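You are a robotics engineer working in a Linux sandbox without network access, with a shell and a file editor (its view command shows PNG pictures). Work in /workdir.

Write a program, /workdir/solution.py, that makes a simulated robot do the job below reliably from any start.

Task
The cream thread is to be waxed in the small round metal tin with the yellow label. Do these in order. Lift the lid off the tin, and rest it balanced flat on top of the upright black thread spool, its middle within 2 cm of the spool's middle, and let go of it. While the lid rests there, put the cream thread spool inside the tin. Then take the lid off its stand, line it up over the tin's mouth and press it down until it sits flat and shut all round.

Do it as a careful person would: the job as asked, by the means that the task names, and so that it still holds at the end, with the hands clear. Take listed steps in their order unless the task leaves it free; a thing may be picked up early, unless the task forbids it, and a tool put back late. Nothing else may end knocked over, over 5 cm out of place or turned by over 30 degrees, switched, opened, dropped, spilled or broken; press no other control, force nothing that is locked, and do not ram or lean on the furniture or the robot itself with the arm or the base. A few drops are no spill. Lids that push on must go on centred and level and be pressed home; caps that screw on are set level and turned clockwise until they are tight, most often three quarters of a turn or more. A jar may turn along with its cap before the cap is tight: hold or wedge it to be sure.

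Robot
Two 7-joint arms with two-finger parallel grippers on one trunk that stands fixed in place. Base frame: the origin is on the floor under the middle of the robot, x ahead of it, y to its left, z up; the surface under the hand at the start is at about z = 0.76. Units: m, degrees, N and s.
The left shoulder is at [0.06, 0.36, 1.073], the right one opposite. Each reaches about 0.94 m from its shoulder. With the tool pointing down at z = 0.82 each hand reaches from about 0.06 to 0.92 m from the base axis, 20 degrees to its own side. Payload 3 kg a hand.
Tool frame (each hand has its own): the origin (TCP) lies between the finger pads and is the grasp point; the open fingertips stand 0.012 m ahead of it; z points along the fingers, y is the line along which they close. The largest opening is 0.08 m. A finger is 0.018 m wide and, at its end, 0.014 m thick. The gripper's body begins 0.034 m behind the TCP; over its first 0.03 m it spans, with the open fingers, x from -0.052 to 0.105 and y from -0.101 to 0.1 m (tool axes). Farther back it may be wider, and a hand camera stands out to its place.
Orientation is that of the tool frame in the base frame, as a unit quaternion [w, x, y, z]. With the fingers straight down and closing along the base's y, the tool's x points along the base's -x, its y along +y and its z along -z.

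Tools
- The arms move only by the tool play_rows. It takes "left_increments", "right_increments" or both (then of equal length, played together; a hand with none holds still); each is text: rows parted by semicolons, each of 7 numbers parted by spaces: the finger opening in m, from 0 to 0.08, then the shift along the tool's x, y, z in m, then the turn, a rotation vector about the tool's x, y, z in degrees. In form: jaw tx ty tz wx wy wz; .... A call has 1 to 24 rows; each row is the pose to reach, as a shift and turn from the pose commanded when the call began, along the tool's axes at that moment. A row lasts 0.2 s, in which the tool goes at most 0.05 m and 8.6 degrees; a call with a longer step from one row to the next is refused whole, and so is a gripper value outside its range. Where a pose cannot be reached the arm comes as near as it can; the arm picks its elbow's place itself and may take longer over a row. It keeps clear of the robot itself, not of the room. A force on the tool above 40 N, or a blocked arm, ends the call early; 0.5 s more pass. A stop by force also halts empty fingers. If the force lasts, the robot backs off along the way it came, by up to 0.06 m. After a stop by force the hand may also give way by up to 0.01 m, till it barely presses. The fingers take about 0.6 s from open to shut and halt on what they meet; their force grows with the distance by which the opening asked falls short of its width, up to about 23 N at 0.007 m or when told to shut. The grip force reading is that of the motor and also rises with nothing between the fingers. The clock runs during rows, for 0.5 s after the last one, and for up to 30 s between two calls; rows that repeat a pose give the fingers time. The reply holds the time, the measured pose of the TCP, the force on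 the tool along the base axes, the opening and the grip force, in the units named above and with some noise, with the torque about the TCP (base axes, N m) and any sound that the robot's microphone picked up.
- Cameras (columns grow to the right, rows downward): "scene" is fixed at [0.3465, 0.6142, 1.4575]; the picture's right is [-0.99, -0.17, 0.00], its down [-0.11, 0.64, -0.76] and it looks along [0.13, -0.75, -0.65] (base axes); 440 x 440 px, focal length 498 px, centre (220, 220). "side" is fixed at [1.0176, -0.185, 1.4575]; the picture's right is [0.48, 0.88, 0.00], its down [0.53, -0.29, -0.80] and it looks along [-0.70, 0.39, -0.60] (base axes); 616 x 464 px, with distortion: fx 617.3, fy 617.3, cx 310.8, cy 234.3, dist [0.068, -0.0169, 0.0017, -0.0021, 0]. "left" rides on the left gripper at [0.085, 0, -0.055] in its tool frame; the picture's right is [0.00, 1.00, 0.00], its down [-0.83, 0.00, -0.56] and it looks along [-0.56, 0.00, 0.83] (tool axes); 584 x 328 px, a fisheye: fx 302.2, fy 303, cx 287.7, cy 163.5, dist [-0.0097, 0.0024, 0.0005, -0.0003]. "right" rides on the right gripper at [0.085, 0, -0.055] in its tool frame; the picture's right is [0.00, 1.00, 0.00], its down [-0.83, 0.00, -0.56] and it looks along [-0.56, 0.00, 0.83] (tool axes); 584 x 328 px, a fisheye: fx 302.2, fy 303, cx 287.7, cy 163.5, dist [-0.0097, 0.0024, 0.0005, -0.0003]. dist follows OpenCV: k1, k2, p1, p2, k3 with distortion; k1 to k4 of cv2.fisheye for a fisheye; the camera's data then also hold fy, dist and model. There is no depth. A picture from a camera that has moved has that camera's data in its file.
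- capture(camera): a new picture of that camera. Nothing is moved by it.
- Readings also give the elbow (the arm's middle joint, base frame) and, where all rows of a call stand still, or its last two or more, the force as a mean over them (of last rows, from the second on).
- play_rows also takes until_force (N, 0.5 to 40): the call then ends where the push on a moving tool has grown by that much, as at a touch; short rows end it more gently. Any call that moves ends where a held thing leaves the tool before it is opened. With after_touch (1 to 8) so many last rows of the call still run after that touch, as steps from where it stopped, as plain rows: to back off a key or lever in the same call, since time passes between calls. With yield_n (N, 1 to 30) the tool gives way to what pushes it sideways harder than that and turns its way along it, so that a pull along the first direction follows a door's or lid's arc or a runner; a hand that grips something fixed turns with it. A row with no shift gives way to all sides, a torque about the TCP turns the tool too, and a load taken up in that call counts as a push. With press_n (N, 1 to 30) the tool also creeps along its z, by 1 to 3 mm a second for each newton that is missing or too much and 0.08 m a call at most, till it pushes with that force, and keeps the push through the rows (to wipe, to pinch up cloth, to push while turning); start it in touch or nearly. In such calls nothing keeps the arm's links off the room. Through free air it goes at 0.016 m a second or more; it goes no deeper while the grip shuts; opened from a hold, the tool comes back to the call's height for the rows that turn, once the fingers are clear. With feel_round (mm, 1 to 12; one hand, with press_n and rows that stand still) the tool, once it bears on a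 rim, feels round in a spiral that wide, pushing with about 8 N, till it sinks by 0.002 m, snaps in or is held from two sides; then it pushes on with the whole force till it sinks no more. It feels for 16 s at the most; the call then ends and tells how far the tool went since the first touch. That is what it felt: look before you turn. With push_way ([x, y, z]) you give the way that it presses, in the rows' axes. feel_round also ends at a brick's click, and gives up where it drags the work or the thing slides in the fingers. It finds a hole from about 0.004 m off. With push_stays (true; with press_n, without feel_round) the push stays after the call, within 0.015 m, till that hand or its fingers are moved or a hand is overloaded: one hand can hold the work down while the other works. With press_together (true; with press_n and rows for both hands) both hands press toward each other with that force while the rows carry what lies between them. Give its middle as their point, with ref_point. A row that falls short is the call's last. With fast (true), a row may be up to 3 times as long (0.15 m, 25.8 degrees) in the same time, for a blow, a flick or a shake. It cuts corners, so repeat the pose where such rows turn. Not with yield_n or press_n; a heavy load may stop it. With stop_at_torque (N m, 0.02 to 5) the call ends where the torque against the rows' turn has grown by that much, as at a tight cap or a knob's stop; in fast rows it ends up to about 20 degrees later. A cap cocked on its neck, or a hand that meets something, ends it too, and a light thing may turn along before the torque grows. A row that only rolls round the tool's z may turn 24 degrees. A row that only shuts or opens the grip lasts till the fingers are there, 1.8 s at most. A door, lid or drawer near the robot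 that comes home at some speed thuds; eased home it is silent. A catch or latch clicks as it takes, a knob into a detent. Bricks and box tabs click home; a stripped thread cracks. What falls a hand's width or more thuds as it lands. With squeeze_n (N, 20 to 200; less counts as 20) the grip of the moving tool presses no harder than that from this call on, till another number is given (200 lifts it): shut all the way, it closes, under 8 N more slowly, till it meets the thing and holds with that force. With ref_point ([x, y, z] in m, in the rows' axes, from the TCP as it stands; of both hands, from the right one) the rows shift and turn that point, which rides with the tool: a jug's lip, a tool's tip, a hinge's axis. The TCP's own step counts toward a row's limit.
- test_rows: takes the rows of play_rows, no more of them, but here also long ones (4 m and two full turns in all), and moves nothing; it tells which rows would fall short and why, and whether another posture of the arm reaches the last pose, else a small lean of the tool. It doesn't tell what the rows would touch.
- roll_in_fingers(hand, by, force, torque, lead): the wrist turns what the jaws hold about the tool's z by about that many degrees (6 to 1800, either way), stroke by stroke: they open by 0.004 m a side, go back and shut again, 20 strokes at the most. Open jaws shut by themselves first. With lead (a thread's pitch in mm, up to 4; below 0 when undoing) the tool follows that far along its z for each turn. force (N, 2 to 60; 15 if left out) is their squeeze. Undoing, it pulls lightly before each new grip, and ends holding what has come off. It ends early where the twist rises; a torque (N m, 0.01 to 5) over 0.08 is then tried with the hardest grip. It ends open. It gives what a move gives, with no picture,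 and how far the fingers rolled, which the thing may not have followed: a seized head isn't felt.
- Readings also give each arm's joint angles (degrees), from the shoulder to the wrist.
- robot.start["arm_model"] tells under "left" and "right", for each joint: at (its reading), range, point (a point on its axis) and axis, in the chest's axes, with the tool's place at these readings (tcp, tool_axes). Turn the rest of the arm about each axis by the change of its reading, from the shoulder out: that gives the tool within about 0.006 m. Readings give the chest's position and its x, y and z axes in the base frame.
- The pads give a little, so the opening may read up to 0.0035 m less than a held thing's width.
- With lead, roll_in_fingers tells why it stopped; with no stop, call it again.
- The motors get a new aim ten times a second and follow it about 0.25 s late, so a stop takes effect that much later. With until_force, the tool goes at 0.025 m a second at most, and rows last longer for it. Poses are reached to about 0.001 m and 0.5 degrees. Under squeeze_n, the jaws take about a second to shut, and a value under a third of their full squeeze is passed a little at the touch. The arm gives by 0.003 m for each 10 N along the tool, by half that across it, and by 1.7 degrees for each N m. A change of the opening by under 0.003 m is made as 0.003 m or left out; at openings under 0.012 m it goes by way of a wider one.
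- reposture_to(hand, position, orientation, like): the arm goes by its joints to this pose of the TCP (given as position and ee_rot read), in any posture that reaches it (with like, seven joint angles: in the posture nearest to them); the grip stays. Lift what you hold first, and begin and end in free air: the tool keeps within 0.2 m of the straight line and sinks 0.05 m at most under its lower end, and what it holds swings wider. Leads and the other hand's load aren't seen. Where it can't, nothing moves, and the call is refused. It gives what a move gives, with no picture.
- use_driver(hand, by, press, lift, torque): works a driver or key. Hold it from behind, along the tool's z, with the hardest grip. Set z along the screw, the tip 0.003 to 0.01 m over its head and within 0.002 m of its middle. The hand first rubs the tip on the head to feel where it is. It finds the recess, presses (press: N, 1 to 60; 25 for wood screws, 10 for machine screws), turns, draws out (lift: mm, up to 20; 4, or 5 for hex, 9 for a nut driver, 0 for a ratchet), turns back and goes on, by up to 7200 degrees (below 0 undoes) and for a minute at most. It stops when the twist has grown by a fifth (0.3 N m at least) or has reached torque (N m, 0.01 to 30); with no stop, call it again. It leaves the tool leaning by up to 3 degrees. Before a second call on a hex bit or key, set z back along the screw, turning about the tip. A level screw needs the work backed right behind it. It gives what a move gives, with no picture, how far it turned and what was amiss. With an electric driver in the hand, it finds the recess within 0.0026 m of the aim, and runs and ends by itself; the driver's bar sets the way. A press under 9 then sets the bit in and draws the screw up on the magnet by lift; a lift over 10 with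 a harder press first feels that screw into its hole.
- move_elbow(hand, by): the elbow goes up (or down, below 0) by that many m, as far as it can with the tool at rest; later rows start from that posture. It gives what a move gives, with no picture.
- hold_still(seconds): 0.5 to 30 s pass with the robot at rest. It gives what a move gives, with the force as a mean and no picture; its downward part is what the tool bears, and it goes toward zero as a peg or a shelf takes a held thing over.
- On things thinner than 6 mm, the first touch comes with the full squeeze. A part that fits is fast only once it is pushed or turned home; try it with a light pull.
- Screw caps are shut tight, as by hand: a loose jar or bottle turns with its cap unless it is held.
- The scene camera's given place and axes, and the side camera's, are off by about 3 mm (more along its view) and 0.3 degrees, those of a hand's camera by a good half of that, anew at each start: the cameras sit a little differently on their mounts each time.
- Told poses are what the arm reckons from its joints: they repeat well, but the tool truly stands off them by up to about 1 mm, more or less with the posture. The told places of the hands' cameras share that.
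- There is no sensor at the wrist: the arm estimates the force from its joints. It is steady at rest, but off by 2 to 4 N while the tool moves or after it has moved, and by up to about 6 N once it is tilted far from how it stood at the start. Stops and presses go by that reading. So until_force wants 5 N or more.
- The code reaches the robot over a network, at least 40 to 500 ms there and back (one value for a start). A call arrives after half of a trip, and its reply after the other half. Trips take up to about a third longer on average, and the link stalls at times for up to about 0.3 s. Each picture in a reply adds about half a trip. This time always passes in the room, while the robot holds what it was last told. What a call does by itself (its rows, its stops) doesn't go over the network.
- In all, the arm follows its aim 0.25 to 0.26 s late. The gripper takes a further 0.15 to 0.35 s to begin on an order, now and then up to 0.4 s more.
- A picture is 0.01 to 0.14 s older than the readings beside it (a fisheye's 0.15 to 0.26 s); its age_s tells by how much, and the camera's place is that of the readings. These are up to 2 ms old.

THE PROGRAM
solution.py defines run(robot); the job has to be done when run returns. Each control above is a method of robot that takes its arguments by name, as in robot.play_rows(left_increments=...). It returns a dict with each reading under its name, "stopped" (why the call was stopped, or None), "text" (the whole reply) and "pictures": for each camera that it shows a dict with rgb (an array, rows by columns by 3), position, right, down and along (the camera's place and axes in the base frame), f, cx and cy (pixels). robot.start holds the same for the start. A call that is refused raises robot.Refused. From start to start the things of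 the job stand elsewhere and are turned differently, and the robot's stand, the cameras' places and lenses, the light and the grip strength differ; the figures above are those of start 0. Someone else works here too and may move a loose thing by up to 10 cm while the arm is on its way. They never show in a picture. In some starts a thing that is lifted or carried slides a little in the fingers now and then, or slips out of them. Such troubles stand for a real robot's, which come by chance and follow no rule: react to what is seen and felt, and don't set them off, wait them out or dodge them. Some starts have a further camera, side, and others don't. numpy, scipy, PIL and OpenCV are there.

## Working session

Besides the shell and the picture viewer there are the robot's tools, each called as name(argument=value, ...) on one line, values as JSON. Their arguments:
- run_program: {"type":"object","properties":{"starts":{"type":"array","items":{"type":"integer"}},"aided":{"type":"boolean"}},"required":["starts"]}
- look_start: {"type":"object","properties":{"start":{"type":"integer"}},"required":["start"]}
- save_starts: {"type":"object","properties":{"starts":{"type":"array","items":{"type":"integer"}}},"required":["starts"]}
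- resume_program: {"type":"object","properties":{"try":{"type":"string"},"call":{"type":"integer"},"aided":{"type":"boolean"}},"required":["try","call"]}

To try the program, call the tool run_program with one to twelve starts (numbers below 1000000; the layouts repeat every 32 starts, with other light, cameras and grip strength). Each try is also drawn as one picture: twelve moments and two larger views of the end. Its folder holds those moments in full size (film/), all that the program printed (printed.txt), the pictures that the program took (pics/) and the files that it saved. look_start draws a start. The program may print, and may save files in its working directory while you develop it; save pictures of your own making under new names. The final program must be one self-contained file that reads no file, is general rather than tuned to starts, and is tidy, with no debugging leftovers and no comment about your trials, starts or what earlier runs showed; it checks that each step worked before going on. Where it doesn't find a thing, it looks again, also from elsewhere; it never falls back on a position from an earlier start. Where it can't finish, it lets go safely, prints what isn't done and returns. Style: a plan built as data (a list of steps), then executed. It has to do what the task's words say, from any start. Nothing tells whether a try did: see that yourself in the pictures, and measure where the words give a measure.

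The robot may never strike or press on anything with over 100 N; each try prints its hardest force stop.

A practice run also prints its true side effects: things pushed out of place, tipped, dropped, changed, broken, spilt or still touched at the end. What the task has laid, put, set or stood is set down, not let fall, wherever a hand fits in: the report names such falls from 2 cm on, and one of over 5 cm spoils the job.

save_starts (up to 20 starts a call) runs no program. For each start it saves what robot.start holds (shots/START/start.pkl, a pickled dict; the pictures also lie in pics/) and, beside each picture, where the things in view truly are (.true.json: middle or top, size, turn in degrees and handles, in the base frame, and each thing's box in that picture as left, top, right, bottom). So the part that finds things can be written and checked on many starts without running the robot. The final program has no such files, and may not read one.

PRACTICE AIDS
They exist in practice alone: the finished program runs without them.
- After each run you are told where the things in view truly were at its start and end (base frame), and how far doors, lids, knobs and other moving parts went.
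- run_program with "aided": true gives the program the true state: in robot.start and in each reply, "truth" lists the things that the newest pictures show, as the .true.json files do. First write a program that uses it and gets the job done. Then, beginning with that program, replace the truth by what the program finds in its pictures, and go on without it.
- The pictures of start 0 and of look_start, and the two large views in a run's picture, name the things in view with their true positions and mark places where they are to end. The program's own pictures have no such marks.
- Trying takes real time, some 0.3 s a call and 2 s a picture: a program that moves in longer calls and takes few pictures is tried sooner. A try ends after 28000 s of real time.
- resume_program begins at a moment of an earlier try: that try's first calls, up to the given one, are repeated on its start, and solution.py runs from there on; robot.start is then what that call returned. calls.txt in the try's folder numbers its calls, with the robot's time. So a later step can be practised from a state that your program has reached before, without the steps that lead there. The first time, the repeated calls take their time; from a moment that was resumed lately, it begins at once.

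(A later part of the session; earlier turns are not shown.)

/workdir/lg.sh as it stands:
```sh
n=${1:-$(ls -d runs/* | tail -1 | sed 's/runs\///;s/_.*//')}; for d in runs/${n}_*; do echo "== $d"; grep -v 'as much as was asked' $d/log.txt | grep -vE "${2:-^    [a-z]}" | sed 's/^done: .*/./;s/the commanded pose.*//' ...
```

```bash
cd /workdir && sh lg.sh 038 2>&1 | head -150
```

```text
== runs/038_start0
FAULT 0 ('edge', 'black', 'black', 0.036, 90) . . DROPPED [([0.447, 0.221, 0.762], 180)] rest the lid on the black spool: the lid has slipped out of the fingers . . . . . 

== runs/038_start1
FAULT 1 ('edge', 'black', 'black', 0.04, 180) . . DROPPED [([0.392, 0.026, 0.784], 42)] rest the lid on the black spool: the lid has slipped out of the fingers . . . . . 

== runs/038_start11
FAULT 11 ('edge', 'black', 'tin', 0.063, 90) . . DROPPED [([0.367, 0.058, 0.762], 180)] rest the lid on the black spool: the lid has slipped out of the fingers . . . . . 

== runs/038_start12
FAULT 12 ('edge', 'black', 'black', 0.037, -90) . . DROPPED [([0.497, 0.122, 0.794], 69)] rest the lid on the black spool: the lid has slipped out of the fingers . . . . . 

== runs/038_start2
FAULT 2 ('edge', 'black', 'black', 0.038, 0) . . DROPPED [([0.47, 0.162, 0.792], 60)] rest the lid on the black spool: the lid has slipped out of the fingers . . . . . 

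== runs/038_start3
FAULT 3 ('edge', 'tin', 'black', 0.034, 90) . . . . DROPPED [([0.473, 0.181, 0.762], 0)] lay the lid on the tin: the lid has slipped out of the fingers . . . 

== runs/038_start4
FAULT 4 ('edge', 'tin', 'black', 0.036, -135) . . . put the cream spool in the tin: the cream spool is not in the grip put the cream spool in the tin: the cream has moved . DROPPED [([0.611, 0.126, 0.762], 180)] lay the lid on the tin: the lid has slipped out of the fingers lay the lid on the tin: the lid has slipped out of the fingers STOP stopped in row 1 (right hand): the held thing left the tool; lay the lid on the tin: the right hand was stopped: stopped in row 1 (right hand): the held thing left the tool; THUD look lay the lid on the tin: the lid has slipped out of the fingers STOP stopped in row 1 (left hand): the held thing left the tool; lay the lid on the tin: the left hand was stopped: stopped in row 1 (left hand): the held thing left the tool; . . . 

== runs/038_start42
FAULT 10 ('edge', 'tin', 'tin', 0.05, 0) . . . . DROPPED [([0.415, -0.069, 0.762], 180)] lay the lid on the tin: the lid has slipped out of the fingers lay the lid on the tin: the lid lies off centre . . . 

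== runs/038_start5
FAULT 5 ('edge', 'black', 'black', 0.036, -45) . . DROPPED [([0.393, 0.032, 0.785], 43)] rest the lid on the black spool: the lid has slipped out of the fingers . put the cream spool in the tin: neither hand can reach there put the cream spool in the tin: neither hand can reach there put the cream spool in the tin: neither hand can reach there put the cream spool in the tin: neither hand can reach there put the cream spool in the tin: neither hand can reach there put the cream spool in the tin: neither hand can reach there not done: put the cream spool in the tin; lay the lid on the tin; press the lid shut; take the hands away 

== runs/038_start6
FAULT 6 ('edge', 'black', 'tin', 0.055, 45) . . DROPPED [([0.502, 0.194, 0.776], 156)] rest the lid on the black spool: the lid has slipped out of the fingers . . . . . 

== runs/038_start7
FAULT 7 ('edge', 'tin', 'black', 0.035, 135) . . . . DROPPED [([0.353, 0.212, 0.762], 180)] lay the lid on the tin: the lid has slipped out of the fingers lay the lid on the tin: the lid is no longer where it was lay the lid on the tin: the lid is no longer where it was lay the lid on the tin: the lid is no longer where it was lay the lid on the tin: the lid is not in the grip of the other hand STOP stopped in row 4 (right hand): the held thing left the tool; lay the lid on the tin: the lid is no longer where it was not done: lay the lid on the tin; press the lid shut; take the hands away 

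== runs/038_start8
FAULT 8 ('edge', 'tin', 'black', 0.034, -45) . . . . DROPPED [([0.441, 0.203, 0.792], 61)] lay the lid on the tin: the lid has slipped out of the fingers . . . 
```

```bash
cd /workdir && wc -l src/*.py && cat src/a_head.py src/e_job.py
```

```text
  107 src/a_head.py
  105 src/b_arm.py
  185 src/c_hand.py
   81 src/d0_view.py
  244 src/d_see.py
  596 src/e_job.py
 1318 total
"""Wax the cream thread: lid onto the black spool, cream spool into the tin, lid pressed back on."""
import contextlib
import itertools
import re
from collections import Counter, namedtuple

import cv2
import numpy as np
from scipy.optimize import least_squares
from scipy.spatial.transform import Rotation

# Sizes of the things, in m.
TABLE = 0.76
TIN_R, TIN_H = 0.036, 0.071
LIP_R, LIP_Z, RIM_R, RIM_Z = 0.0293, -0.0018, 0.0368, 0.0016     # the mouth's inner and outer edge, from the tin's top
LID_R, LID_H, DOT_R = 0.0355, 0.0035, 0.0111
FACE_R = 0.0328         # the lid's grey face; the rim beyond it mirrors the bench
SPOOL_R, SPOOL_H = 0.014, 0.043
SHUT_H, LOOSE_H = 0.0754, 0.0766     # the lid's top over the bench, pressed home and merely laid on
LID_GRIP = 0.0075       # how far the fingertips reach under the top of the lid that they carry
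MOUTH_DEPTH = 0.0165    # how far the fingers go into the tin with the spool between them
BENCH = ((0.1, 1.05), (-0.55, 0.6))

# Sizes of the gripper, in m.
OPEN, TIP, FINGER_HALF = 0.08, 0.012, 0.009
HANDS = ('left', 'right')
CAMERA = np.array([0.085, 0.0, -0.055])
ASKEW = 12          # degrees of tilt, beyond which the lid leans on something
MOST_SLANT = 63     # degrees from straight down, beyond which a sighting is too rough
TRAVEL_Z = 0.95
PARKED = np.array([0.38, 0.54, 1.08])
MEETING = np.array([0.5, 0.0, 1.0])     # where the hands face each other to pass the lid
LEANS = (0, 14, 25, 34)     # of the fingers from straight down, for more reach
UP = np.array([0.0, 0.0, 1.0])

# The hand cameras sweep the bench along these lanes (y), stopping at these stations (x, lean).
SWEEP_LANES, SWEEP_STATIONS, SWEEP_Z = (0.06, 0.3), ((0.3, -15), (0.46, -8), (0.62, 5)), 1.0

Cylinder = namedtuple('Cylinder', 'xy radius top')
Stop = namedtuple('Stop', 'xy tip_z jaw ignoring headings', defaults=[()])
Stance = namedtuple('Stance', 'cost lean rot q')
Load = namedtuple('Load', 'name width origin height rot offset')
POLE = Cylinder(np.zeros(2), 0.035, 2.0)


class Setback(Exception):
    """A step did not work as it should have; `back_to` is an earlier step that has to be done again."""

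    def __init__(self, message, back_to=None):
        super().__init__(message)
        self.back_to = back_to


def at(xy, z):
    return np.array([xy[0], xy[1], z])


def heading(degrees):
    return np.array([np.cos(np.radians(degrees)), np.sin(np.radians(degrees)), 0.0])


def bearing(vector):
    return np.degrees(np.arctan2(vector[1], vector[0]))


def skew(azimuth, headings):
    """The angle from an azimuth to the nearest of the headings that are wanted, if any are."""
    return min((abs((azimuth - wanted + 180) % 360 - 180) for wanted in headings), default=0.0)


def distance(a, b):
    return float(np.hypot(a[0] - b[0], a[1] - b[1]))


def angle_between(rot, other):
    return np.degrees(Rotation.from_matrix(rot.T @ other).magnitude())


def tilt(normal):
    """How far a disc with this normal is from lying flat, either way up."""
    return np.degrees(np.arccos(min(1.0, abs(normal[2]))))


def orientation(azimuth, lean=0.0, camera_ahead=False):
    """Fingers leaning from straight down toward the azimuth; the camera trails unless it is put ahead."""
    turn = Rotation.from_euler('ZY', [azimuth, -lean], degrees=True).as_matrix()
    return turn @ np.diag([1.0, -1.0, -1.0] if camera_ahead else [-1.0, 1.0, -1.0])


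def pinch_pose(xy, tip_z, rot):
    """The TCP's place that puts the lowest pads over xy and the fingers' lowest edge at tip_z."""
    slope = rot[2, 0]
    pad = rot @ [-np.clip(slope / 0.17, -1, 1) * 0.0055, 0.0, 0.0085]
    return at(np.asarray(xy)[:2] - pad[:2], tip_z - TIP * rot[2, 2] + FINGER_HALF * abs(slope))


def look_pose(target, rot, height, angle):
    """The TCP's place at this height from which the camera sees the target `angle` degrees off the fingers."""
    angle = min(np.radians(angle), np.radians(MOST_SLANT - 10) + np.arcsin(rot[2, 0]))
    ray = rot @ [-np.sin(angle), 0.0, np.cos(angle)]
    offset = rot @ CAMERA
    return target - ray * (height + offset[2] - target[2]) / -ray[2] - offset


def tip_height(position, rot):
    return position[2] + TIP * rot[2, 2] - FINGER_HALF * abs(rot[2, 0])



# ---------------------------------------------------------------- the job

class Job:
    """What is known of the things, and the steps that work on them."""

    def __init__(self, robot):
        self.link = Link(robot)
        self.hands = [Hand(self.link, name) for name in HANDS]
        self.places = {}                # the middle of each thing's top, by name
        self.table = TABLE
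        self.spool_axis = 0.0           # the heading of the cream spool, if it lies on its side
        self.lid_normal = UP            # the way that the lid's top faces
        self.gauger = None              # the hand that felt the height of the shut lid

    @property
    def lid_fast(self):
        """The lid pops as it leaves its seat and snaps as it takes again."""
        return self.link.sounds[-1:] != ['pop']

    @property
    def lid_stand(self):
        """The name of what the lid lies flat on, if that is the tin or the black spool."""
        for name, radius in (('tin', TIN_R), ('black', SPOOL_R)):
            if name in self.places and self.lid_normal[2] > 0.9:
                offset = self.places['lid'] - self.places[name]
                if np.hypot(*offset[:2]) < radius and abs(offset[2] - 0.004) < 0.012:
                    return name
        return None

    # ------------------------------------------------------------ looking

    def observe(self, hand):
        """Takes a picture with the hand's camera and notes the things that stand in it."""
        view = hand.look()
        seen = find_things(view, self.table, self.lid_fast)
        if hand.load:
            seen.pop(hand.load.name, None)
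        if 'lid' in seen:
            self.lid_normal = UP
            if seen['lid'][2] > self.table + TIN_H:
                seen['tin'] = at(seen['lid'], self.table + TIN_H)
        self.places.update(seen)
        if hand.load is None:
            self.note_fallen(view, 'lid' in seen)
        elif hand.load.name == 'lid':
            self.follow_lid(hand, view)

    def note_fallen(self, view, dot_seen):
        """Looks for the cream spool and the lid as they may lie after a fall, unless they are known to stand."""
        spool = 'cream' not in self.places and find_lying_spool(view, self.table)
        if spool:
            self.places['cream'], self.spool_axis = spool[0] + SPOOL_R * UP, spool[1]
        if not self.lid_fast and ('lid' not in self.places or dot_seen and self.lid_stand is None):
            leaning = (find_leaning_lid(view, self.table, self.places[name])
                       for name in ('black', 'cream', 'brown') if name in self.places)
            lid = next(filter(None, leaning), None) or find_fallen_lid(view, self.table)
            if lid and (not dot_seen or tilt(lid[1]) > ASKEW):
                self.places['lid'], self.lid_normal = lid

    def follow_lid(self, hand, view):
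        """Notes where the lid sits in the fingers, if the view shows it."""
        tcp = hand.read('position')
        top = tcp + hand.rot @ hand.load.offset
        dot = find_dot(view, top[2])
        if dot is not None and np.linalg.norm(dot - top) < 0.02:
            hand.load = hand.load._replace(offset=hand.rot.T @ (dot - tcp))

    def outlooks(self):
        """Poses for a search: above where the hands are, then along lanes over the whole bench."""
        for hand in self.hands:
            if hand.aim and not hand.parked:
                yield [(hand, at(hand.position + back * hand.rot[:, 0], SWEEP_Z), hand.rot) for back in (0.0, 0.12)]
        for lane, hand in itertools.product(SWEEP_LANES, self.hands):
            yield [(hand, np.array([x, hand.side * lane, SWEEP_Z]), orientation(0, lean)) for x, lean in SWEEP_STATIONS]

    def look_for(self, *names):
        """Searches with the hand cameras till the named things are seen. Returns those that are not."""
        for outlooks in self.outlooks():
            if all(name in self.places for name in names):
                break
            for hand, position, rot in outlooks:
                q = hand.arm.posture(position, rot)
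                if q is not None:
                    self.take_turn(hand).travel(position, rot, q, jaw=0.0)
                    self.observe(hand)
        return [name for name in names if name not in self.places]

    def search(self, *names):
        missing = self.look_for(*names)
        if missing:
            raise Setback(f'not found: {", ".join(missing)}')

    def sight(self, hand, name, within=0.02):
        """Where the thing is now; it is a setback if it is not about where it was."""
        before, home = self.places.pop(name), hand.position
        self.observe(hand)
        for aside in (0.02, -0.02):
            if name not in self.places:
                hand.go(home + aside * hand.rot[:, 1] + 0.02 * UP, slack=0.03)
                self.observe(hand)
                hand.go(home)
        if name not in self.places:
            raise Setback(f'the {name} is no longer where it was')
        if np.linalg.norm(self.places[name] - before) > within:
            raise Setback(f'the {name} has moved')
        return self.places[name]

    def calibrate(self, hand, name):
        """Measures how the camera sits on the hand, from several views of one thing."""
        rot, place, sightings = hand.rot, self.places[name], []
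        for roll, above, angle in ((0, 0.01, 46), (-40, 0.04, 40), (-40, 0.09, 22), (40, 0.09, 22), (40, 0.02, 44)):
            turned = rot @ Rotation.from_euler('z', roll, degrees=True).as_matrix()
            position = look_pose(place, turned, self.carry_height(turned) + above, angle)
            q = hand.arm.solve(position, turned, hand.joints)
            if q is not None and hand.arm.slack(q) > 3:
                hand.go(position, turned)
                view = hand.look()
                point = find_things(view, self.table, self.lid_fast).get(name)
                if point is not None and np.linalg.norm(point - place) < 0.008:
                    sightings.append((view, point))
        hand.go(at(place, max(hand.position[2], self.carry_height(rot) + 0.02)), rot)
        if len(sightings) >= 3:
            hand.mount = fit_mount(sightings)

    # ------------------------------------------------------------ choosing how to reach

    def room(self, position, rot, jaw, ignoring):
        """How far the hand in this pose keeps from the things, and its body from the bench."""
        radii = {'tin': TIN_R, 'lid': LID_R}
        obstacles = [Cylinder(place[:2], radii.get(name, SPOOL_R), place[2])
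                     for name, place in self.places.items() if name not in ignoring]
        points = hand_points(position, rot, jaw)
        return min(clearance(points, obstacles), points[:len(HAND_BODY), 2].min() - self.table)

    def carry_height(self, rot):
        """The TCP's height at which the whole hand passes over the tin."""
        return self.table + SHUT_H + 0.014 - hand_points(np.zeros(3), rot, OPEN)[:, 2].min()

    def stance(self, hand, lean, stop, before):
        """The best orientation for a grip at this stop; it follows on from the stance before, if there is one."""
        options = []
        for azimuth in range(-165, 181, 15):
            rot = orientation(azimuth, lean)
            position = pinch_pose(stop.xy, stop.tip_z, rot)
            room = self.room(position, rot, stop.jaw, stop.ignoring)
            turn = 0 if before is None else angle_between(before.rot, rot)
            if room > 0.003 and turn < 100 and skew(azimuth, stop.headings) < 35:
                cost = (1500 * max(0.0, 0.015 - room) + 0.08 * abs(azimuth) + 0.03 * turn + hand.doubt(position, rot)
                        + 0.04 * skew(azimuth, stop.headings) ** 2)
                options.append((cost, position, rot))
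        for cost, position, rot in sorted(options, key=lambda option: option[0]):
            q = hand.arm.posture(position, rot) if before is None else hand.arm.solve(position, rot, before.q)
            if q is None or hand.arm.slack(q) < 8:
                continue
            over = [look_pose(at(stop.xy, stop.tip_z), rot, height, 22) for height in (stop.tip_z + 0.08, TRAVEL_Z)]
            if all(hand.arm.solve(place, rot, q) is not None for place in (*over, at(position, stop.tip_z + 0.1))):
                return Stance(cost + hand.arm.strain(q), lean, rot, q)
        return None

    def reach(self, *stops, hands=None, favourite=None):
        """The hand and its stance at each stop, with one lean for all so that a carried thing stays level."""
        options = []
        for lean, hand in itertools.product(LEANS, hands or self.hands):
            if any(cost < lean for cost, _, _ in options):
                break
            stances = []
            for stop in stops:
                stances.append(self.stance(hand, lean, stop, stances[-1] if stances else None))
                if stances[-1] is None:
                    break
            else:
                cost = np.mean([stance.cost for stance in stances]) + lean + 4 * (hand.mount is None)
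                options.append((cost + 30 * (favourite not in (None, hand)), hand, stances))
        if not options:
            raise Setback('neither hand can reach there')
        return min(options, key=lambda option: option[0])[1:]

    def take_turn(self, hand):
        """Parks the other hand, so that this one has the bench to itself."""
        for other in self.hands:
            if other is not hand:
                other.park()
        return hand

    def approach(self, hand, stance, name, jaw):
        """Comes over a thing, looking from high up and again from close by. Returns its place."""
        self.take_turn(hand).travel(look_pose(self.places[name], stance.rot, TRAVEL_Z, 22), stance.rot, stance.q, jaw)
        place = self.sight(hand, name, 0.03)
        if hand.mount is None and self.gauger:
            self.calibrate(hand, name)
        angle = max(16, 38 - stance.lean) if name == 'lid' and not self.lid_stand else 38
        hand.go(look_pose(place, stance.rot, max(self.carry_height(stance.rot), place[2] + 0.06), angle))
        return self.sight(hand, name)

    def descend(self, hand, stop, above):
        """Brings the fingertips straight down to this far above the stop, if there is still room for the hand."""
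        goal = pinch_pose(stop.xy, stop.tip_z, hand.rot)
        if self.room(goal, hand.rot, stop.jaw, stop.ignoring) < 0.001:
            raise Setback('something has come in the way')
        hand.go(at(goal, hand.position[2]))
        hand.way_out = (above + 0.03) * UP
        hand.go(goal + above * UP, pace=0.005, until_force=10)

    def pick_up(self, hand, name, height):
< truncated lines 321-393 >
... toward, until_force=10)
        self.sight(holder, 'lid', 0.012)
        holder.way_out = -0.05 * toward
        holder.go(hold, pace=0.005, until_force=10)
        if not 0.068 < holder.set_jaw(0.0, squeeze_n=200) < 0.075:
            raise Setback('the tin is not in the grip')

        over = pinch_pose(lid, self.table + SHUT_H + 0.008, pull_rot)
        puller.travel(at(over + 0.09 * toward, TRAVEL_Z + 0.01), pull_rot, pull_q, 0.045)
        puller.way_out = 0.07 * toward + 0.07 * UP
        puller.go(over + 0.015 * (toward + UP))
        puller.go(over)
        self.pull_lid(puller, lid)
        for hand in (puller, holder):
            hand.let_go()
            hand.park()
        if self.lid_fast:
            raise Setback('the lid did not come loose')

    def pull_lid(self, hand, lid):
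        """Feels for the lid's top, pinches its rim and pulls till it pops."""
        top = hand.touch(0.014)
        if top is None:
            raise Setback('the fingers did not meet the lid')
        hand.go(hand.position + 0.005 * UP)
        hand.set_jaw(OPEN)
        seat = pinch_pose(lid, top - 0.0038, hand.rot)
        hand.land(seat)
        hand.set_jaw(0.0, squeeze_n=200)
        for lift in (0.007, 0.015):
            if self.lid_fast and hand.gap > 0.06:
                hand.move(seat + lift * UP, pace=0.0015, dwell=2)
        if hand.gap > 0.06:
            hand.move(seat + 0.004 * UP, pace=0.004)
        hand.set_jaw(OPEN)
        hand.go(hand.position + 0.012 * UP)

    # ------------------------------------------------------------ moving the lid

    def lid_stop(self, stand):
        """Where the fingertips are when they hold the lid on the tin or on the black spool."""
        height = {'tin': LOOSE_H - 0.005, 'black': SPOOL_H + LID_H - LID_GRIP}[stand]
        return Stop(self.places[stand], self.table + height, OPEN, ('lid', stand))

    def outlook(self, hand, name, rot):
        """The TCP's place from which the camera sees the thing while the lid hangs beside it, over the bench."""
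        over = look_pose(self.places[name], rot, self.carry_height(rot) + 0.01, 26)
        aside = {'tin': 0.072, 'black': 0.05}[name] * rot[:, 1]
        return min(over - aside, over + aside, key=lambda place: distance(place, hand.position))

    def taking_stop(self):
        """Where the fingertips are when they grip the lid as it lies now; a leaning lid is taken where it is level."""
        lid, normal = self.places['lid'], self.lid_normal
        if self.lid_stand:
            return self.lid_stop(self.lid_stand)._replace(xy=lid)
        uphill = bearing(-normal * normal[2])
        headings = () if tilt(normal) <= ASKEW else (uphill,) if tilt(normal) > 35 else (uphill, uphill + 180)
        return Stop(lid, max(self.table, lid[2] - LID_GRIP), OPEN, ('lid',), headings)

    def grip_lid(self, hand, stance):
        """Closes the fingers on the lid's rim."""
        normal = self.lid_normal
        lid = self.approach(hand, stance, 'lid', OPEN)
        if normal @ self.lid_normal < 0.9 or (tilt(normal) > ASKEW) != (tilt(self.lid_normal) > ASKEW):
            raise Setback('the lid lies another way than it seemed')
        stop = self.taking_stop()
        tip_z = stop.tip_z
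        self.descend(hand, stop, 0.012)
        if not self.lid_stand and not stop.headings:
            tip_z = (hand.touch(0.018) or tip_z) + 0.0003
        for higher in (0.0, 0.0008, 0.0016):
            hand.land(pinch_pose(lid, tip_z + higher, hand.rot))
            if hand.set_jaw(0.0, squeeze_n=20) < 0.0703 or self.lid_stand != 'tin':
                break
            hand.set_jaw(OPEN)
        if not 0.064 < hand.gap < 0.0706:
            raise Setback('the lid is not in the grip')

    def take_lid(self, target):
        """Lifts the lid from where it lies. Returns the hand and its stance for the target."""
        on_tin = self.lid_stand == 'tin'
        if on_tin and self.lid_fast:
            self.loosen_lid()
        hand, (taking, laying) = self.reach(self.taking_stop(), self.lid_stop(target))
        self.grip_lid(hand, taking)
        self.pick_up(hand, 'lid', self.carry_height(hand.rot))
        if on_tin:
            hand.go(self.outlook(hand, 'tin', hand.rot))
            self.sight(hand, 'tin')     # it must not have come up with the lid
        return hand, laying

    def level_lid(self):
        """Finds the lid and its stands. If it has fallen against something, draws it away so that it lies flat."""
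        self.search('lid', 'tin', 'black')
        if tilt(self.lid_normal) <= ASKEW:
            return
        hand, (stance,) = self.reach(self.taking_stop())
        self.grip_lid(hand, stance)
        lid, normal = self.places.pop('lid'), self.lid_normal
        away = (0.02 + 2 * LID_R * (1 - abs(normal[2]))) * heading(bearing(normal * normal[2]))
        hand.go(hand.position + 0.002 * UP)
        hand.go(hand.position + away, pace=0.005, until_force=10)
        hand.let_go()
        hand.go(look_pose(lid + away, hand.rot, TRAVEL_Z, 22), slack=0.03)
        self.observe(hand)
        self.search('lid')
        if tilt(self.lid_normal) > ASKEW:
            raise Setback('the lid still lies askew')

    def turn_lid(self):
        """Passes the upturned lid from hand to hand. Returns the one that has it then, and its stance for the tin."""
        for giver, taker in sorted((self.hands, self.hands[::-1]), key=lambda pair: -pair[0].side * self.places['lid'][1]):
            with contextlib.suppress(Setback):
                _, (taking,) = self.reach(self.taking_stop(), hands=[giver])
                _, (laying,) = self.reach(self.lid_stop('tin'), hands=[taker])
                break
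        else:
            raise Setback('the hands cannot pass the lid on to the tin')
        self.grip_lid(giver, taking)
        self.pick_up(giver, 'lid', self.carry_height(giver.rot))
        giver.travel(*giver.meeting_pose(taking.lean, LID_H), 0.0)
        position, rot, q = taker.meeting_pose(laying.lean, LID_GRIP)
        back = np.array([0.0, 0.08 * taker.side, 0.0])
        taker.travel(position + back, rot, q, OPEN)
        taker.way_out = back
        giver.go()
        taker.go(position, pace=0.01, until_force=10)
        if not 0.064 < taker.set_jaw(0.0, squeeze_n=20) < 0.0706:
            raise Setback('the lid is not in the grip of the other hand')
        stop = self.lid_stop('tin')
        origin = pinch_pose(stop.xy, self.table + TIN_H + 0.002, laying.rot)
        offset = laying.rot.T @ (at(stop.xy, LID_GRIP) - pinch_pose(stop.xy, 0.0, laying.rot))
        taker.load = Load('lid', taker.gap, origin, self.carry_height(laying.rot), laying.rot, offset)
        taker.way_out, giver.way_out, giver.load = np.zeros(3), -back, None
        giver.let_go()
        giver.park()
        taker.travel(at(self.outlook(taker, 'tin', laying.rot), TRAVEL_Z), laying.rot, laying.q, 0.0)
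        self.lid_normal = UP
        return taker, laying

    def rest_lid(self):
        """Lays the lid flat on the black spool."""
        self.level_lid()
        if self.lid_normal[2] < 0:
            self.lay_lid()
        hand, laying = self.take_lid('black')
        hand.go(self.outlook(hand, 'black', laying.rot), laying.rot)
        top = self.sight(hand, 'black', 0.03) + LID_H * UP
        rest = top - hand.rot @ hand.load.offset
        hand.go(at(rest, self.carry_height(hand.rot)))
        hand.go(rest + 0.008 * UP, pace=0.005, until_force=10)
        touched = hand.touch(0.014)
        hand.check_hold()
        if touched is None:
            raise Setback('the lid did not come down on the black spool')
        hand.load, hand.way_out = None, 0.03 * UP
        hand.go(hand.position + 0.001 * UP)
        hand.let_go()
        self.places['lid'] = top
        hand.go(look_pose(top, hand.rot, self.carry_height(hand.rot) + 0.02, 38))
        self.sight(hand, 'lid', 0.009)

    def lay_lid(self):
        """Lays the lid on the tin's mouth, centred and without pressing it."""
        self.level_lid()
        hand, laying = self.take_lid('tin') if self.lid_normal[2] > 0 else self.turn_lid()
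        outlook = self.outlook(hand, 'tin', laying.rot)
        hand.go(outlook, laying.rot)
        top = at(self.sight(hand, 'tin', 0.03), self.table + LOOSE_H)
        rest = top + 0.002 * UP - hand.rot @ hand.load.offset
        rest[2] += max(0.0, self.table + TIN_H + 0.002 - tip_height(rest, hand.rot))
        hand.go(at(rest, self.carry_height(hand.rot)))
        hand.land(rest, sideways=0.0007)
        hand.load, hand.way_out = None, 0.02 * UP
        hand.let_go()
        self.places['lid'] = top
        hand.go(outlook)
        if distance(self.sight(hand, 'lid'), top) > 0.0022:
            raise Setback('the lid lies off centre')

    def press_lid(self):
        """Drives the lid home with a firm push in its middle, and feels that it sits as low as it did all round."""
        hand, lid = self.over_lid()
        if self.lid_stand != 'tin':
            raise Setback('the lid is not on the tin', back_to=Job.lay_lid)
        shut = self.table + SHUT_H
        give = 0.003 + 0.018 * distance(lid, hand.arm.base) ** 2     # the arm is softer the farther it reaches
        self.descend(hand, self.top_stop(), 0.012)
        for depth in (give, 1.5 * give):
            if not self.lid_fast:
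                hand.move(pinch_pose(lid, shut - depth, hand.rot), pace=(0.012 + depth) / 2, dwell=3)
                hand.go(pinch_pose(lid, shut + 0.012, hand.rot), dwell=2)
        if not self.lid_fast:
            raise Setback('the lid did not snap shut', back_to=Job.lay_lid)
        heights = []
        for azimuth in (0, 120, 240):
            hand.go(pinch_pose(lid + 0.02 * heading(azimuth), shut + 0.005, hand.rot))
            heights.append(hand.touch(0.009))
            hand.go(at(hand.position, hand.position[2] + 0.006))
        if None in heights or max(heights) > shut + 0.0008:
            raise Setback('the lid has caught without going home', back_to=Job.lay_lid)

    # ------------------------------------------------------------ the cream spool

    def mouth_stop(self):
        return Stop(self.places['tin'], self.table + TIN_H - MOUTH_DEPTH, 0.031, ('tin',))

    def spool_stop(self):
        """Where the fingertips are when they hold the cream spool: by its top, or across it if it lies."""
        spool = self.places['cream']
        if spool[2] > self.table + 0.035:
            return Stop(spool, spool[2] - 0.009, 0.052, ('cream',))
        return Stop(spool, self.table + 0.009, 0.052, ('cream',), (self.spool_axis, self.spool_axis + 180))

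    def lower_spool(self):
        """Takes the cream spool, lowers it as far into the tin as the fingers go, and frees it there."""
        hand, (taking, lowering) = self.reach(self.spool_stop(), self.mouth_stop())
        self.approach(hand, taking, 'cream', 0.052)
        stop = self.spool_stop()
        if skew(bearing(hand.rot[:, 0]), stop.headings) > 40:
            raise Setback('the cream spool lies another way than it seemed')
        self.descend(hand, stop, 0.0)
        if not 0.012 < hand.set_jaw(0.0, squeeze_n=20) < 0.031:
            raise Setback('the cream spool is not in the grip')
        height = hand.position[2] + TIN_H + 0.015
        self.pick_up(hand, 'cream', height)
        hand.go(look_pose(self.places['tin'], lowering.rot, height, 27), lowering.rot)
        self.sight(hand, 'tin', 0.03)
        self.descend(hand, self.mouth_stop(), MOUTH_DEPTH + 0.002)
        hand.move(hand.position - (MOUTH_DEPTH + 0.002) * UP, pace=0.003, until_force=7)
        hand.check_hold()
        if tip_height(hand.position, hand.rot) > self.table + TIN_H - 0.003:
            raise Setback('the cream spool does not go into the tin')
        hand.set_jaw(0.031)
        if hand.set_jaw(0.0) > 0.005:
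            hand.set_jaw(0.034)
            hand.go(hand.position + 0.012 * UP, pace=0.004)
            if hand.set_jaw(0.0) > 0.005:
                raise Setback('the cream spool has stayed between the fingers')
        hand.load = None
        self.leave_tin(hand)

    def feel_for_spool(self):
        """Feels whether the cream spool, which is nowhere to be seen, lies under the wax already."""
        hand, (stance,) = self.reach(self.mouth_stop())
        self.approach(hand, stance, 'tin', 0.0)
        self.descend(hand, self.mouth_stop(), MOUTH_DEPTH)
        felt = hand.touch(TIN_H - 0.021)
        self.leave_tin(hand)
        if felt is None:
            raise Setback('the cream spool is neither on the bench nor in the tin')

    def leave_tin(self, hand):
        hand.way_out = np.zeros(3)
        hand.go(at(hand.position, self.carry_height(hand.rot)), pace=0.02)

    def load_tin(self):
        """Puts the cream spool in the open tin while the lid rests on the black spool."""
        self.search('tin', 'black', 'lid')
        if self.lid_stand != 'black':
            raise Setback('the lid is not on the black spool', back_to=Job.rest_lid)
        if self.look_for('cream'):
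            self.feel_for_spool()
        else:
            self.lower_spool()

    # ------------------------------------------------------------ ending

    def let_go(self):
        for hand in sorted(self.hands, key=lambda hand: (hand.load is not None, -hand.position[2])):
            with contextlib.suppress(Setback):
                (self.take_turn(hand) if hand.load else hand).let_go()

    def recover(self):
        """After a setback: lets go safely, and takes against the poses that led to it."""
        for hand in self.hands:
            if hand.aim and not hand.parked:
                hand.doubts.append(hand.aim)
        self.let_go()

    def clear_hands(self):
        self.let_go()
        for hand in sorted(self.hands, key=lambda hand: -hand.position[2]):
            hand.park()


Step = namedtuple('Step', 'name action')

PLAN = [
    Step('find and gauge the tin', Job.gauge_tin),
    Step('pull the lid loose', Job.loosen_lid),
    Step('rest the lid on the black spool', Job.rest_lid),
    Step('put the cream spool in the tin', Job.load_tin),
    Step('lay the lid on the tin', Job.lay_lid),
    Step('press the lid shut', Job.press_lid),
    Step('take the hands away', Job.clear_hands),
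]
TRIES = 6


def run(robot):
    job, setbacks, index = Job(robot), Counter(), 0
    while index < len(PLAN):
        step = PLAN[index]
        try:
            step.action(job)
            print(f'done: {step.name}')
            index += 1
        except Setback as setback:
            print(f'{step.name}: {setback}')
            job.recover()
            setbacks[step] += 1
            index = [planned.action for planned in PLAN].index(setback.back_to or step.action)
            if setbacks[step] >= TRIES:
                print('not done: ' + '; '.join(planned.name for planned in PLAN[index:]))
                with contextlib.suppress(Setback):
                    job.clear_hands()
                return
```

```bash
cd /workdir && sed -n 210,295p src/e_job.py
```

```text
        hand.go(at(hand.position, height))

    # ------------------------------------------------------------ opening the tin

    def top_stop(self):
        return Stop(self.places['lid'], self.table + SHUT_H, 0.0, ('lid', 'tin'))

    def over_lid(self):
        """Brings a hand with shut fingers over the lid, the one that gauged it if that can be."""
        self.search('lid', 'tin')
        hand, (stance,) = self.reach(self.top_stop(), favourite=self.gauger)
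        return hand, self.approach(hand, stance, 'lid', 0.0)

    def gauge_tin(self):
        """Feels the height of the shut lid: the measure for all grips, and for the lid when it is back."""
        self.search('lid', 'tin', 'black', 'cream')
        hand, _ = self.over_lid()
        self.descend(hand, self.top_stop(), 0.015)
        height = hand.touch(0.03)
        hand.let_go()
        if height is None:
            raise Setback('the fingers did not meet the lid')
        self.table, self.gauger = height - SHUT_H, hand

    def hold_poses(self, azimuth):
        """The poses of the hand that holds the tin from one side and of the one that pinches its lid."""
        tin, pull_rot = self.places['tin'], orientation(azimuth + 180, 42)
        return ((at(tin - 0.008 * heading(azimuth), self.table + 0.061), orientation(azimuth, 63, camera_ahead=True)),
                (pinch_pose(tin, self.table + TIN_H, pull_rot), pull_rot))

    def hold_room(self, azimuth):
        (hold, hold_rot), pull = self.hold_poses(azimuth)
        way_in = [(hold - back * heading(azimuth), hold_rot) for back in (0.0, 0.025, 0.05)]
        return min(self.room(*pose, OPEN, ('tin', 'lid')) for pose in (*way_in, pull))

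    def hold_plan(self):
        """Which hand holds the tin, toward which azimuth, and the postures of both arms."""
        options = []
        for (holder, puller), azimuth in itertools.product((self.hands, self.hands[::-1]), range(-135, 136, 15)):
            room, (hold, pull) = self.hold_room(azimuth), self.hold_poses(azimuth)
            hold_q = holder.arm.posture(*hold) if room > 0.003 else None
            pull_q = puller.arm.posture(*pull) if hold_q is not None else None
            if pull_q is None:
                continue
            holding, pulling = holder.arm.balls(hold_q), puller.arm.balls(pull_q)
            space = min(between(holding, pulling), between(holding, puller.arm.balls(puller.parking[2])) - 0.05,
                        *(clearance(centres, [POLE], radii) for centres, radii in (holding, pulling)))
            if space > 0.02:
                cost = (holder.arm.strain(hold_q) + puller.arm.strain(pull_q) + holder.doubt(*hold) + puller.doubt(*pull)
                        + 300 * max(0.0, 0.08 - space) + 1500 * max(0.0, 0.012 - room)
                        + 30 * max(0.0, 0.2 - heading(azimuth)[0]))
                options.append((cost, holder, puller, azimuth, hold_q, pull_q))
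        if not options:
            raise Setback('there is no room to hold the tin')
        return min(options, key=lambda option: option[0])[1:]

    def loosen_lid(self):
        """One hand holds the tin down while the other pulls the lid out of its seat and leaves it lying on it."""
        _, lid = self.over_lid()
        holder, puller, azimuth, hold_q, pull_q = self.hold_plan()
        (hold, hold_rot), (_, pull_rot) = self.hold_poses(azimuth)
        toward = heading(azimuth)

        self.take_turn(holder).travel(at(hold - 0.05 * toward, TRAVEL_Z + 0.01), hold_rot, hold_q, OPEN)
        self.sight(holder, 'lid')
        holder.go(hold - 0.05 * toward + 0.05 * UP)
        self.sight(holder, 'lid', 0.012)
        if self.hold_room(azimuth) < 0:
            raise Setback('something has come in the way')
        holder.go(hold - 0.045 * toward, until_force=10)
        self.sight(holder, 'lid', 0.012)
        holder.way_out = -0.05 * toward
        holder.go(hold, pace=0.005, until_force=10)
        if not 0.068 < holder.set_jaw(0.0, squeeze_n=200) < 0.075:
            raise Setback('the tin is not in the grip')

        over = pinch_pose(lid, self.table + SHUT_H + 0.008, pull_rot)
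        puller.travel(at(over + 0.09 * toward, TRAVEL_Z + 0.01), pull_rot, pull_q, 0.045)
        puller.way_out = 0.07 * toward + 0.07 * UP
        puller.go(over + 0.015 * (toward + UP))
        puller.go(over)
        self.pull_lid(puller, lid)
        for hand in (puller, holder):
            hand.let_go()
            hand.park()
        if self.lid_fast:
```

```bash
cd /workdir && cat src/b_arm.py src/c_hand.py
```

```text
# ---------------------------------------------------------------- arm geometry

def box_points(*spans):
    axes = [np.linspace(low, high, 2 + int((high - low) / 0.012)) for low, high in spans]
    return np.array(list(itertools.product(*axes)))


HAND_BODY = np.vstack([box_points((-0.032, 0.032), (-0.1, 0.1), (-0.1, -0.036)),
                       box_points((-0.052, -0.032), (-0.02, 0.02), (-0.075, -0.036)),
                       box_points((0.032, 0.105), (-0.016, 0.016), (-0.08, -0.04))])


def hand_points(position, rot, jaw):
    """Points that outline the gripper with its fingers and camera."""
    fingers = [(x, side * (jaw / 2 + share * thick), z) for side in (-1, 1) for share in (0, 0.5, 1)
               for x in (-FINGER_HALF, FINGER_HALF)
               for z, thick in ((TIP, 0.014), (0.0, 0.016), (-0.012, 0.021), (-0.024, 0.026))]
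    return position + np.vstack([HAND_BODY, fingers]) @ rot.T


def clearance(points, cylinders, radii=0.0):
    """The least distance from the points (or balls) to upright cylinders; below zero if they overlap."""
    least = 1.0
    for xy, radius, top in cylinders:
        beside = np.hypot(*(points[:, :2] - xy).T) - radius
        above = points[:, 2] - top
        gap = np.where((beside > 0) & (above > 0), np.hypot(beside, above), np.maximum(beside, above))
        least = min(least, float(np.min(gap - radii)))
    return least


class Arm:
    """Kinematics and rough shape of one arm, from the robot's own model."""

    EASY = np.radians([0, 0, 0, 115, 0, 60, -45])
    STARTS = ((0, 0, 0), (0, -60, -70), (0, 60, 70), (0, -60, 70), (0, 60, -70), (60, 40, 0), (-60, -40, 0))
    MOST_BENT = np.radians(161)     # an elbow bent further brings the wrist up against the upper arm

    def __init__(self, start, name):
        model, chest = start['arm_model'][name], np.array(start['chest position'])
        self.zero, self.limits = np.radians(model['at']), np.radians(model['range'])
        self.limits[3, 1] = min(self.limits[3, 1], self.MOST_BENT)
        self.points, self.tcp = np.array(model['point']) + chest, np.array(model['tcp']) + chest
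        self.axes = np.array(model['axis']) / np.linalg.norm(model['axis'], axis=1)[:, None]
        self.rot = Rotation.from_matrix(np.array(model['tool_axes']).T).as_matrix()
        self.base = self.points[0]

    def forward(self, q):
        rot, shift, points, axes = np.eye(3), np.zeros(3), [], []
        turns = Rotation.from_rotvec(self.axes * (q - self.zero)[:, None]).as_matrix()
        for point, axis, turn in zip(self.points, self.axes, turns):
            points.append(rot @ point + shift)
            axes.append(rot @ axis)
            shift, rot = shift + rot @ (point - turn @ point), rot @ turn
        return rot @ self.tcp + shift, rot @ self.rot, np.array(points), np.array(axes)

    def solve(self, position, rot, q):
        """Joint angles near q that give the pose, or None."""
        middle, half = self.limits.mean(1), np.diff(self.limits).ravel() / 2
        for k in range(40):
            tcp, now, points, axes = self.forward(q)
            error = np.r_[position - tcp, 0.3 * Rotation.from_matrix(rot @ now.T).as_rotvec()]
            if k > 8 and np.linalg.norm(error) < 3e-4:
                return q
            jacobian = np.vstack([np.cross(axes, tcp - points).T, 0.3 * axes.T])
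            inverse = jacobian.T @ np.linalg.inv(jacobian @ jacobian.T + 1e-4 * np.eye(6))
            ease = -0.3 * ((q - middle) / half) ** 5 * (k < 30)
            step = inverse @ error + (np.eye(7) - inverse @ jacobian) @ ease
            q = np.clip(q + step * min(1.0, 0.5 / (np.abs(step).max() + 1e-9)), *self.limits.T)
        return None

    def slack(self, q):
        """Degrees to the nearest joint limit; a nearly straight elbow counts as a limit."""
        return np.degrees(min(np.min(q - self.limits[:, 0]), np.min(self.limits[:, 1] - q), q[3] - 0.6))

    def strain(self, q):
        return 0.03 * np.degrees(np.abs(q - self.EASY)[[0, 1, 2, 4, 6]]).sum() + max(0.0, 25 - self.slack(q))

    def posture(self, position, rot):
        """The easiest posture that reaches the pose with the elbow up, or None."""
        wrist = position - 0.207 * rot[:, 2] - self.base
        if np.linalg.norm(wrist) > 0.81:
            return None
        turn = self.axes[0, 2] * bearing(wrist)
        seeds = [self.EASY + np.radians([turn - elbow, -abs(elbow) / 2, elbow, 0, swing, 0, roll])
                 for elbow, swing, roll in self.STARTS]
        found = [self.solve(position, rot, seed) for seed in seeds]
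        found = [q for q in found if q is not None and self.slack(q) > 5 and self.forward(q)[2][3, 2] > 1.05]
        return min(found, key=self.strain, default=None)

    def balls(self, q):
        """Centres and radii of balls that cover the arm from the shoulder to the gripper's flange."""
        tcp, rot, points, axes = self.forward(q)
        shoulder, elbow, wrist, plate = points[1], points[3], points[4], points[4] + 0.08 * axes[5]
        links = [(shoulder, elbow, 0.09), (elbow, wrist, 0.075), ((elbow + wrist) / 2 + 0.06 * axes[5], plate, 0.055),
                 (tcp - 0.13 * rot[:, 2], tcp - 0.25 * rot[:, 2], 0.055)]
        centres = np.vstack([np.linspace(a, b, 6) for a, b, _ in links])
        return centres, np.repeat([radius for _, _, radius in links], 6)


def between(balls, others):
    gaps = np.linalg.norm(balls[0][:, None] - others[0][None], axis=2)
    return float(np.min(gaps - balls[1][:, None] - others[1][None]))


# ---------------------------------------------------------------- moving

class Link:
    """Passes calls to the robot and keeps its newest readings and the sounds that it has heard."""

    def __init__(self, robot):
        self.robot, self.readings, self.sounds = robot, dict(robot.start), []

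    def call(self, control, **arguments):
        try:
            reply = getattr(self.robot, control)(**arguments)
        except self.robot.Refused as refusal:
            raise Setback(f'{control} was refused: {refusal}')
        self.readings.update(reply)
        for line in re.findall(r'heard.*', reply['text']):
            self.sounds += re.findall(r'pop|snap', line)
        return reply


class Hand:
    """One arm with its gripper. It keeps the commanded pose, since rows are counted from there."""

    def __init__(self, link, name):
        self.link, self.name = link, name
        self.arm = Arm(link.robot.start, name)
        self.side = 1 if name == 'left' else -1
        position, rot = PARKED * [1, self.side, 1], orientation(0)
        self.parking = position, rot, self.arm.posture(position, rot)
        self.jaw, self.parked = OPEN, False
        self.load = None                # what the fingers carry
        self.way_out = np.zeros(3)      # the shift that frees the fingers from a tight place
        self.aim = None                 # the pose to which it last travelled
        self.doubts = []                # such poses from which something has gone wrong
        self.mount = None               # correction of the camera's place, once it is measured
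        self.adopt_pose()

    def read(self, key):
        return np.array(self.link.readings[f'{self.name}_{key}'])

    @property
    def gap(self):
        return float(self.read('finger_gap'))

    @property
    def joints(self):
        return np.radians(self.read('joint angles'))

    def doubt(self, position, rot):
        """A cost for poses like those from which something has gone wrong."""
        return sum(8 * max(0.0, 1 - angle_between(rot, doubted) / 45)
                   for place, doubted in self.doubts if distance(place, position) < 0.12)

    def meeting_pose(self, lean, depth):
        """The pose and posture that face the other hand, with the fingers this deep over an upright lid's rim."""
        facing = Rotation.from_euler('x', -90 * self.side, degrees=True).as_matrix()
        rot = orientation(135 - 90 * self.side, lean)
        position = MEETING + facing @ pinch_pose(np.zeros(2), LID_H / 2 - depth, rot)
        q = self.arm.posture(position, facing @ rot)
        if q is None:
            raise Setback(f'the {self.name} hand cannot face the other')
        return position, facing @ rot, q

    def adopt_pose(self):
        self.position = self.read('position')
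        self.rot = Rotation.from_quat(np.roll(self.read('ee_rot'), -1)).as_matrix()

    def move(self, position=None, rot=None, jaw=None, pace=0.04, dwell=0, **options):
        """Goes straight to a pose, at most `pace` a row. Returns why it stopped early, or None."""
        position = self.position if position is None else np.asarray(position, float)
        rot = self.rot if rot is None else rot
        self.jaw, self.parked = self.jaw if jaw is None else jaw, False
        while True:
            shift = self.rot.T @ (position - self.position)
            turn = Rotation.from_matrix(self.rot.T @ rot).as_rotvec(degrees=True)
            count = int(np.ceil(max(1, np.linalg.norm(shift) / pace - 1e-6, np.linalg.norm(turn) / 8)))
            shares = np.minimum(np.arange(1, count + dwell + 1) / count, 1)[:24]
            rows = '; '.join(' '.join(f'{v:.5f}' for v in (self.jaw, *(s * shift), *(s * turn))) for s in shares)
            stopped = self.link.call('play_rows', **{f'{self.name}_increments': rows}, **options)['stopped']
            if stopped:
                self.adopt_pose()
                return stopped
            self.position = self.position + self.rot @ (shares[-1] * shift)
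            self.rot = self.rot @ Rotation.from_rotvec(shares[-1] * turn, degrees=True).as_matrix()
            if shares[-1] == 1:
                return None

    def go(self, position=None, rot=None, slack=0.006, **options):
        """A move that has to arrive, to within the slack."""
        stopped = self.move(position, rot, **options)
        self.check_hold()
        if stopped:
            raise Setback(f'the {self.name} hand was stopped: {stopped}')
        miss = np.linalg.norm(self.read('position') - self.position)
        if miss > 0.006:
            self.adopt_pose()
        if miss > slack:
            raise Setback(f'the {self.name} hand fell short of its place')

    def check_hold(self):
        if self.load and self.gap < self.load.width - 0.0045:
            raise Setback(f'the {self.load.name} has slipped out of the fingers')

    def rise(self, height):
        if self.position[2] < height - 0.002:
            self.go(at(self.position, height), slack=0.04)

    def land(self, position, sideways=0.0015):
        """Comes down on a place from just above, and anew while the arm settles too far off it."""
        allowance = np.zeros(3)
        for _ in range(5):
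            self.go(position + allowance + 0.004 * UP, pace=0.02)
            self.go(position + allowance)
            miss = self.read('position') - position
            if abs(miss[2]) < 0.00035 and np.hypot(*miss[:2]) < sideways:
                return
            allowance = np.clip(allowance - 0.6 * miss, -0.001, 0.001)

    def touch(self, depth):
        """Feels down by at most `depth`. Returns the fingertips' height at a touch that is felt twice, or None."""
        floor, felt = self.position - depth * UP, np.inf
        while self.move(floor, pace=0.002, until_force=5):
            height = tip_height(self.position, self.rot)
            if height > felt - 0.0005:
                return felt
            felt = height
        return None

    def set_jaw(self, jaw, **options):
        self.move(jaw=jaw, dwell=3, **options)
        return self.gap

    def swing(self, position, rot, q):
        """Goes by the joints to a pose in free air."""
        self.parked = False
        quaternion = np.roll(Rotation.from_matrix(rot).as_quat(), 1)
        stopped = self.link.call('reposture_to', hand=self.name, position=position.tolist(),
                                 orientation=quaternion.tolist(), like=np.degrees(q).tolist())['stopped']
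        self.adopt_pose()
        if stopped or np.linalg.norm(self.position - position) > 0.01:
            raise Setback(f'the {self.name} arm did not get there: {stopped}')

    def park(self):
        if not self.parked:
            self.rise(TRAVEL_Z)
            self.swing(*self.parking)
            self.parked = True

    def travel(self, position, rot, q, jaw):
        """Goes to a pose in free air with a posture like q, by way of the parking place if it must."""
        self.aim = position, rot
        self.rise(TRAVEL_Z)
        near = self.arm.solve(position, rot, q)
        q = q if near is None else near
        try:
            self.swing(position, rot, q)
        except Setback:
            self.park()
            self.swing(position, rot, q)
        self.go(position, rot, jaw=jaw, dwell=3 * (jaw != self.jaw))

    def let_go(self):
        """Puts back what the fingers carry, opens them and draws them out."""
        load, self.load = self.load, None
        if load:
            self.link.call('hold_still', seconds=2)     # time for the fingers to shut, if they have lost it
        if load and self.gap > load.width - 0.01:
            if self.rot[2, 2] > load.rot[2, 2] + 0.3:
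                self.swing(at(load.origin, TRAVEL_Z), load.rot, self.joints)
            if distance(self.position, load.origin) > 0.01:
                self.move(at(self.position, max(self.position[2], load.height)))
                self.move(at(load.origin, self.position[2]), load.rot)
            self.move(at(self.position, min(self.position[2], load.origin[2] + 0.012)), pace=0.02)
            self.touch(max(0.0, self.position[2] - load.origin[2] - 0.001))
        if self.jaw == 0 and self.gap > 0.01:
            self.set_jaw(min(OPEN, self.gap + 0.012))
        if self.way_out.any():
            self.move(self.position + self.way_out, pace=0.02)
            self.way_out = np.zeros(3)

    def look(self):
        """A view from the hand's camera, once the arm has settled."""
        self.link.call('hold_still', seconds=0.5)
        self.check_hold()
        return View(self.link.call('capture', camera=self.name)['pictures'][self.name], self.mount)
```

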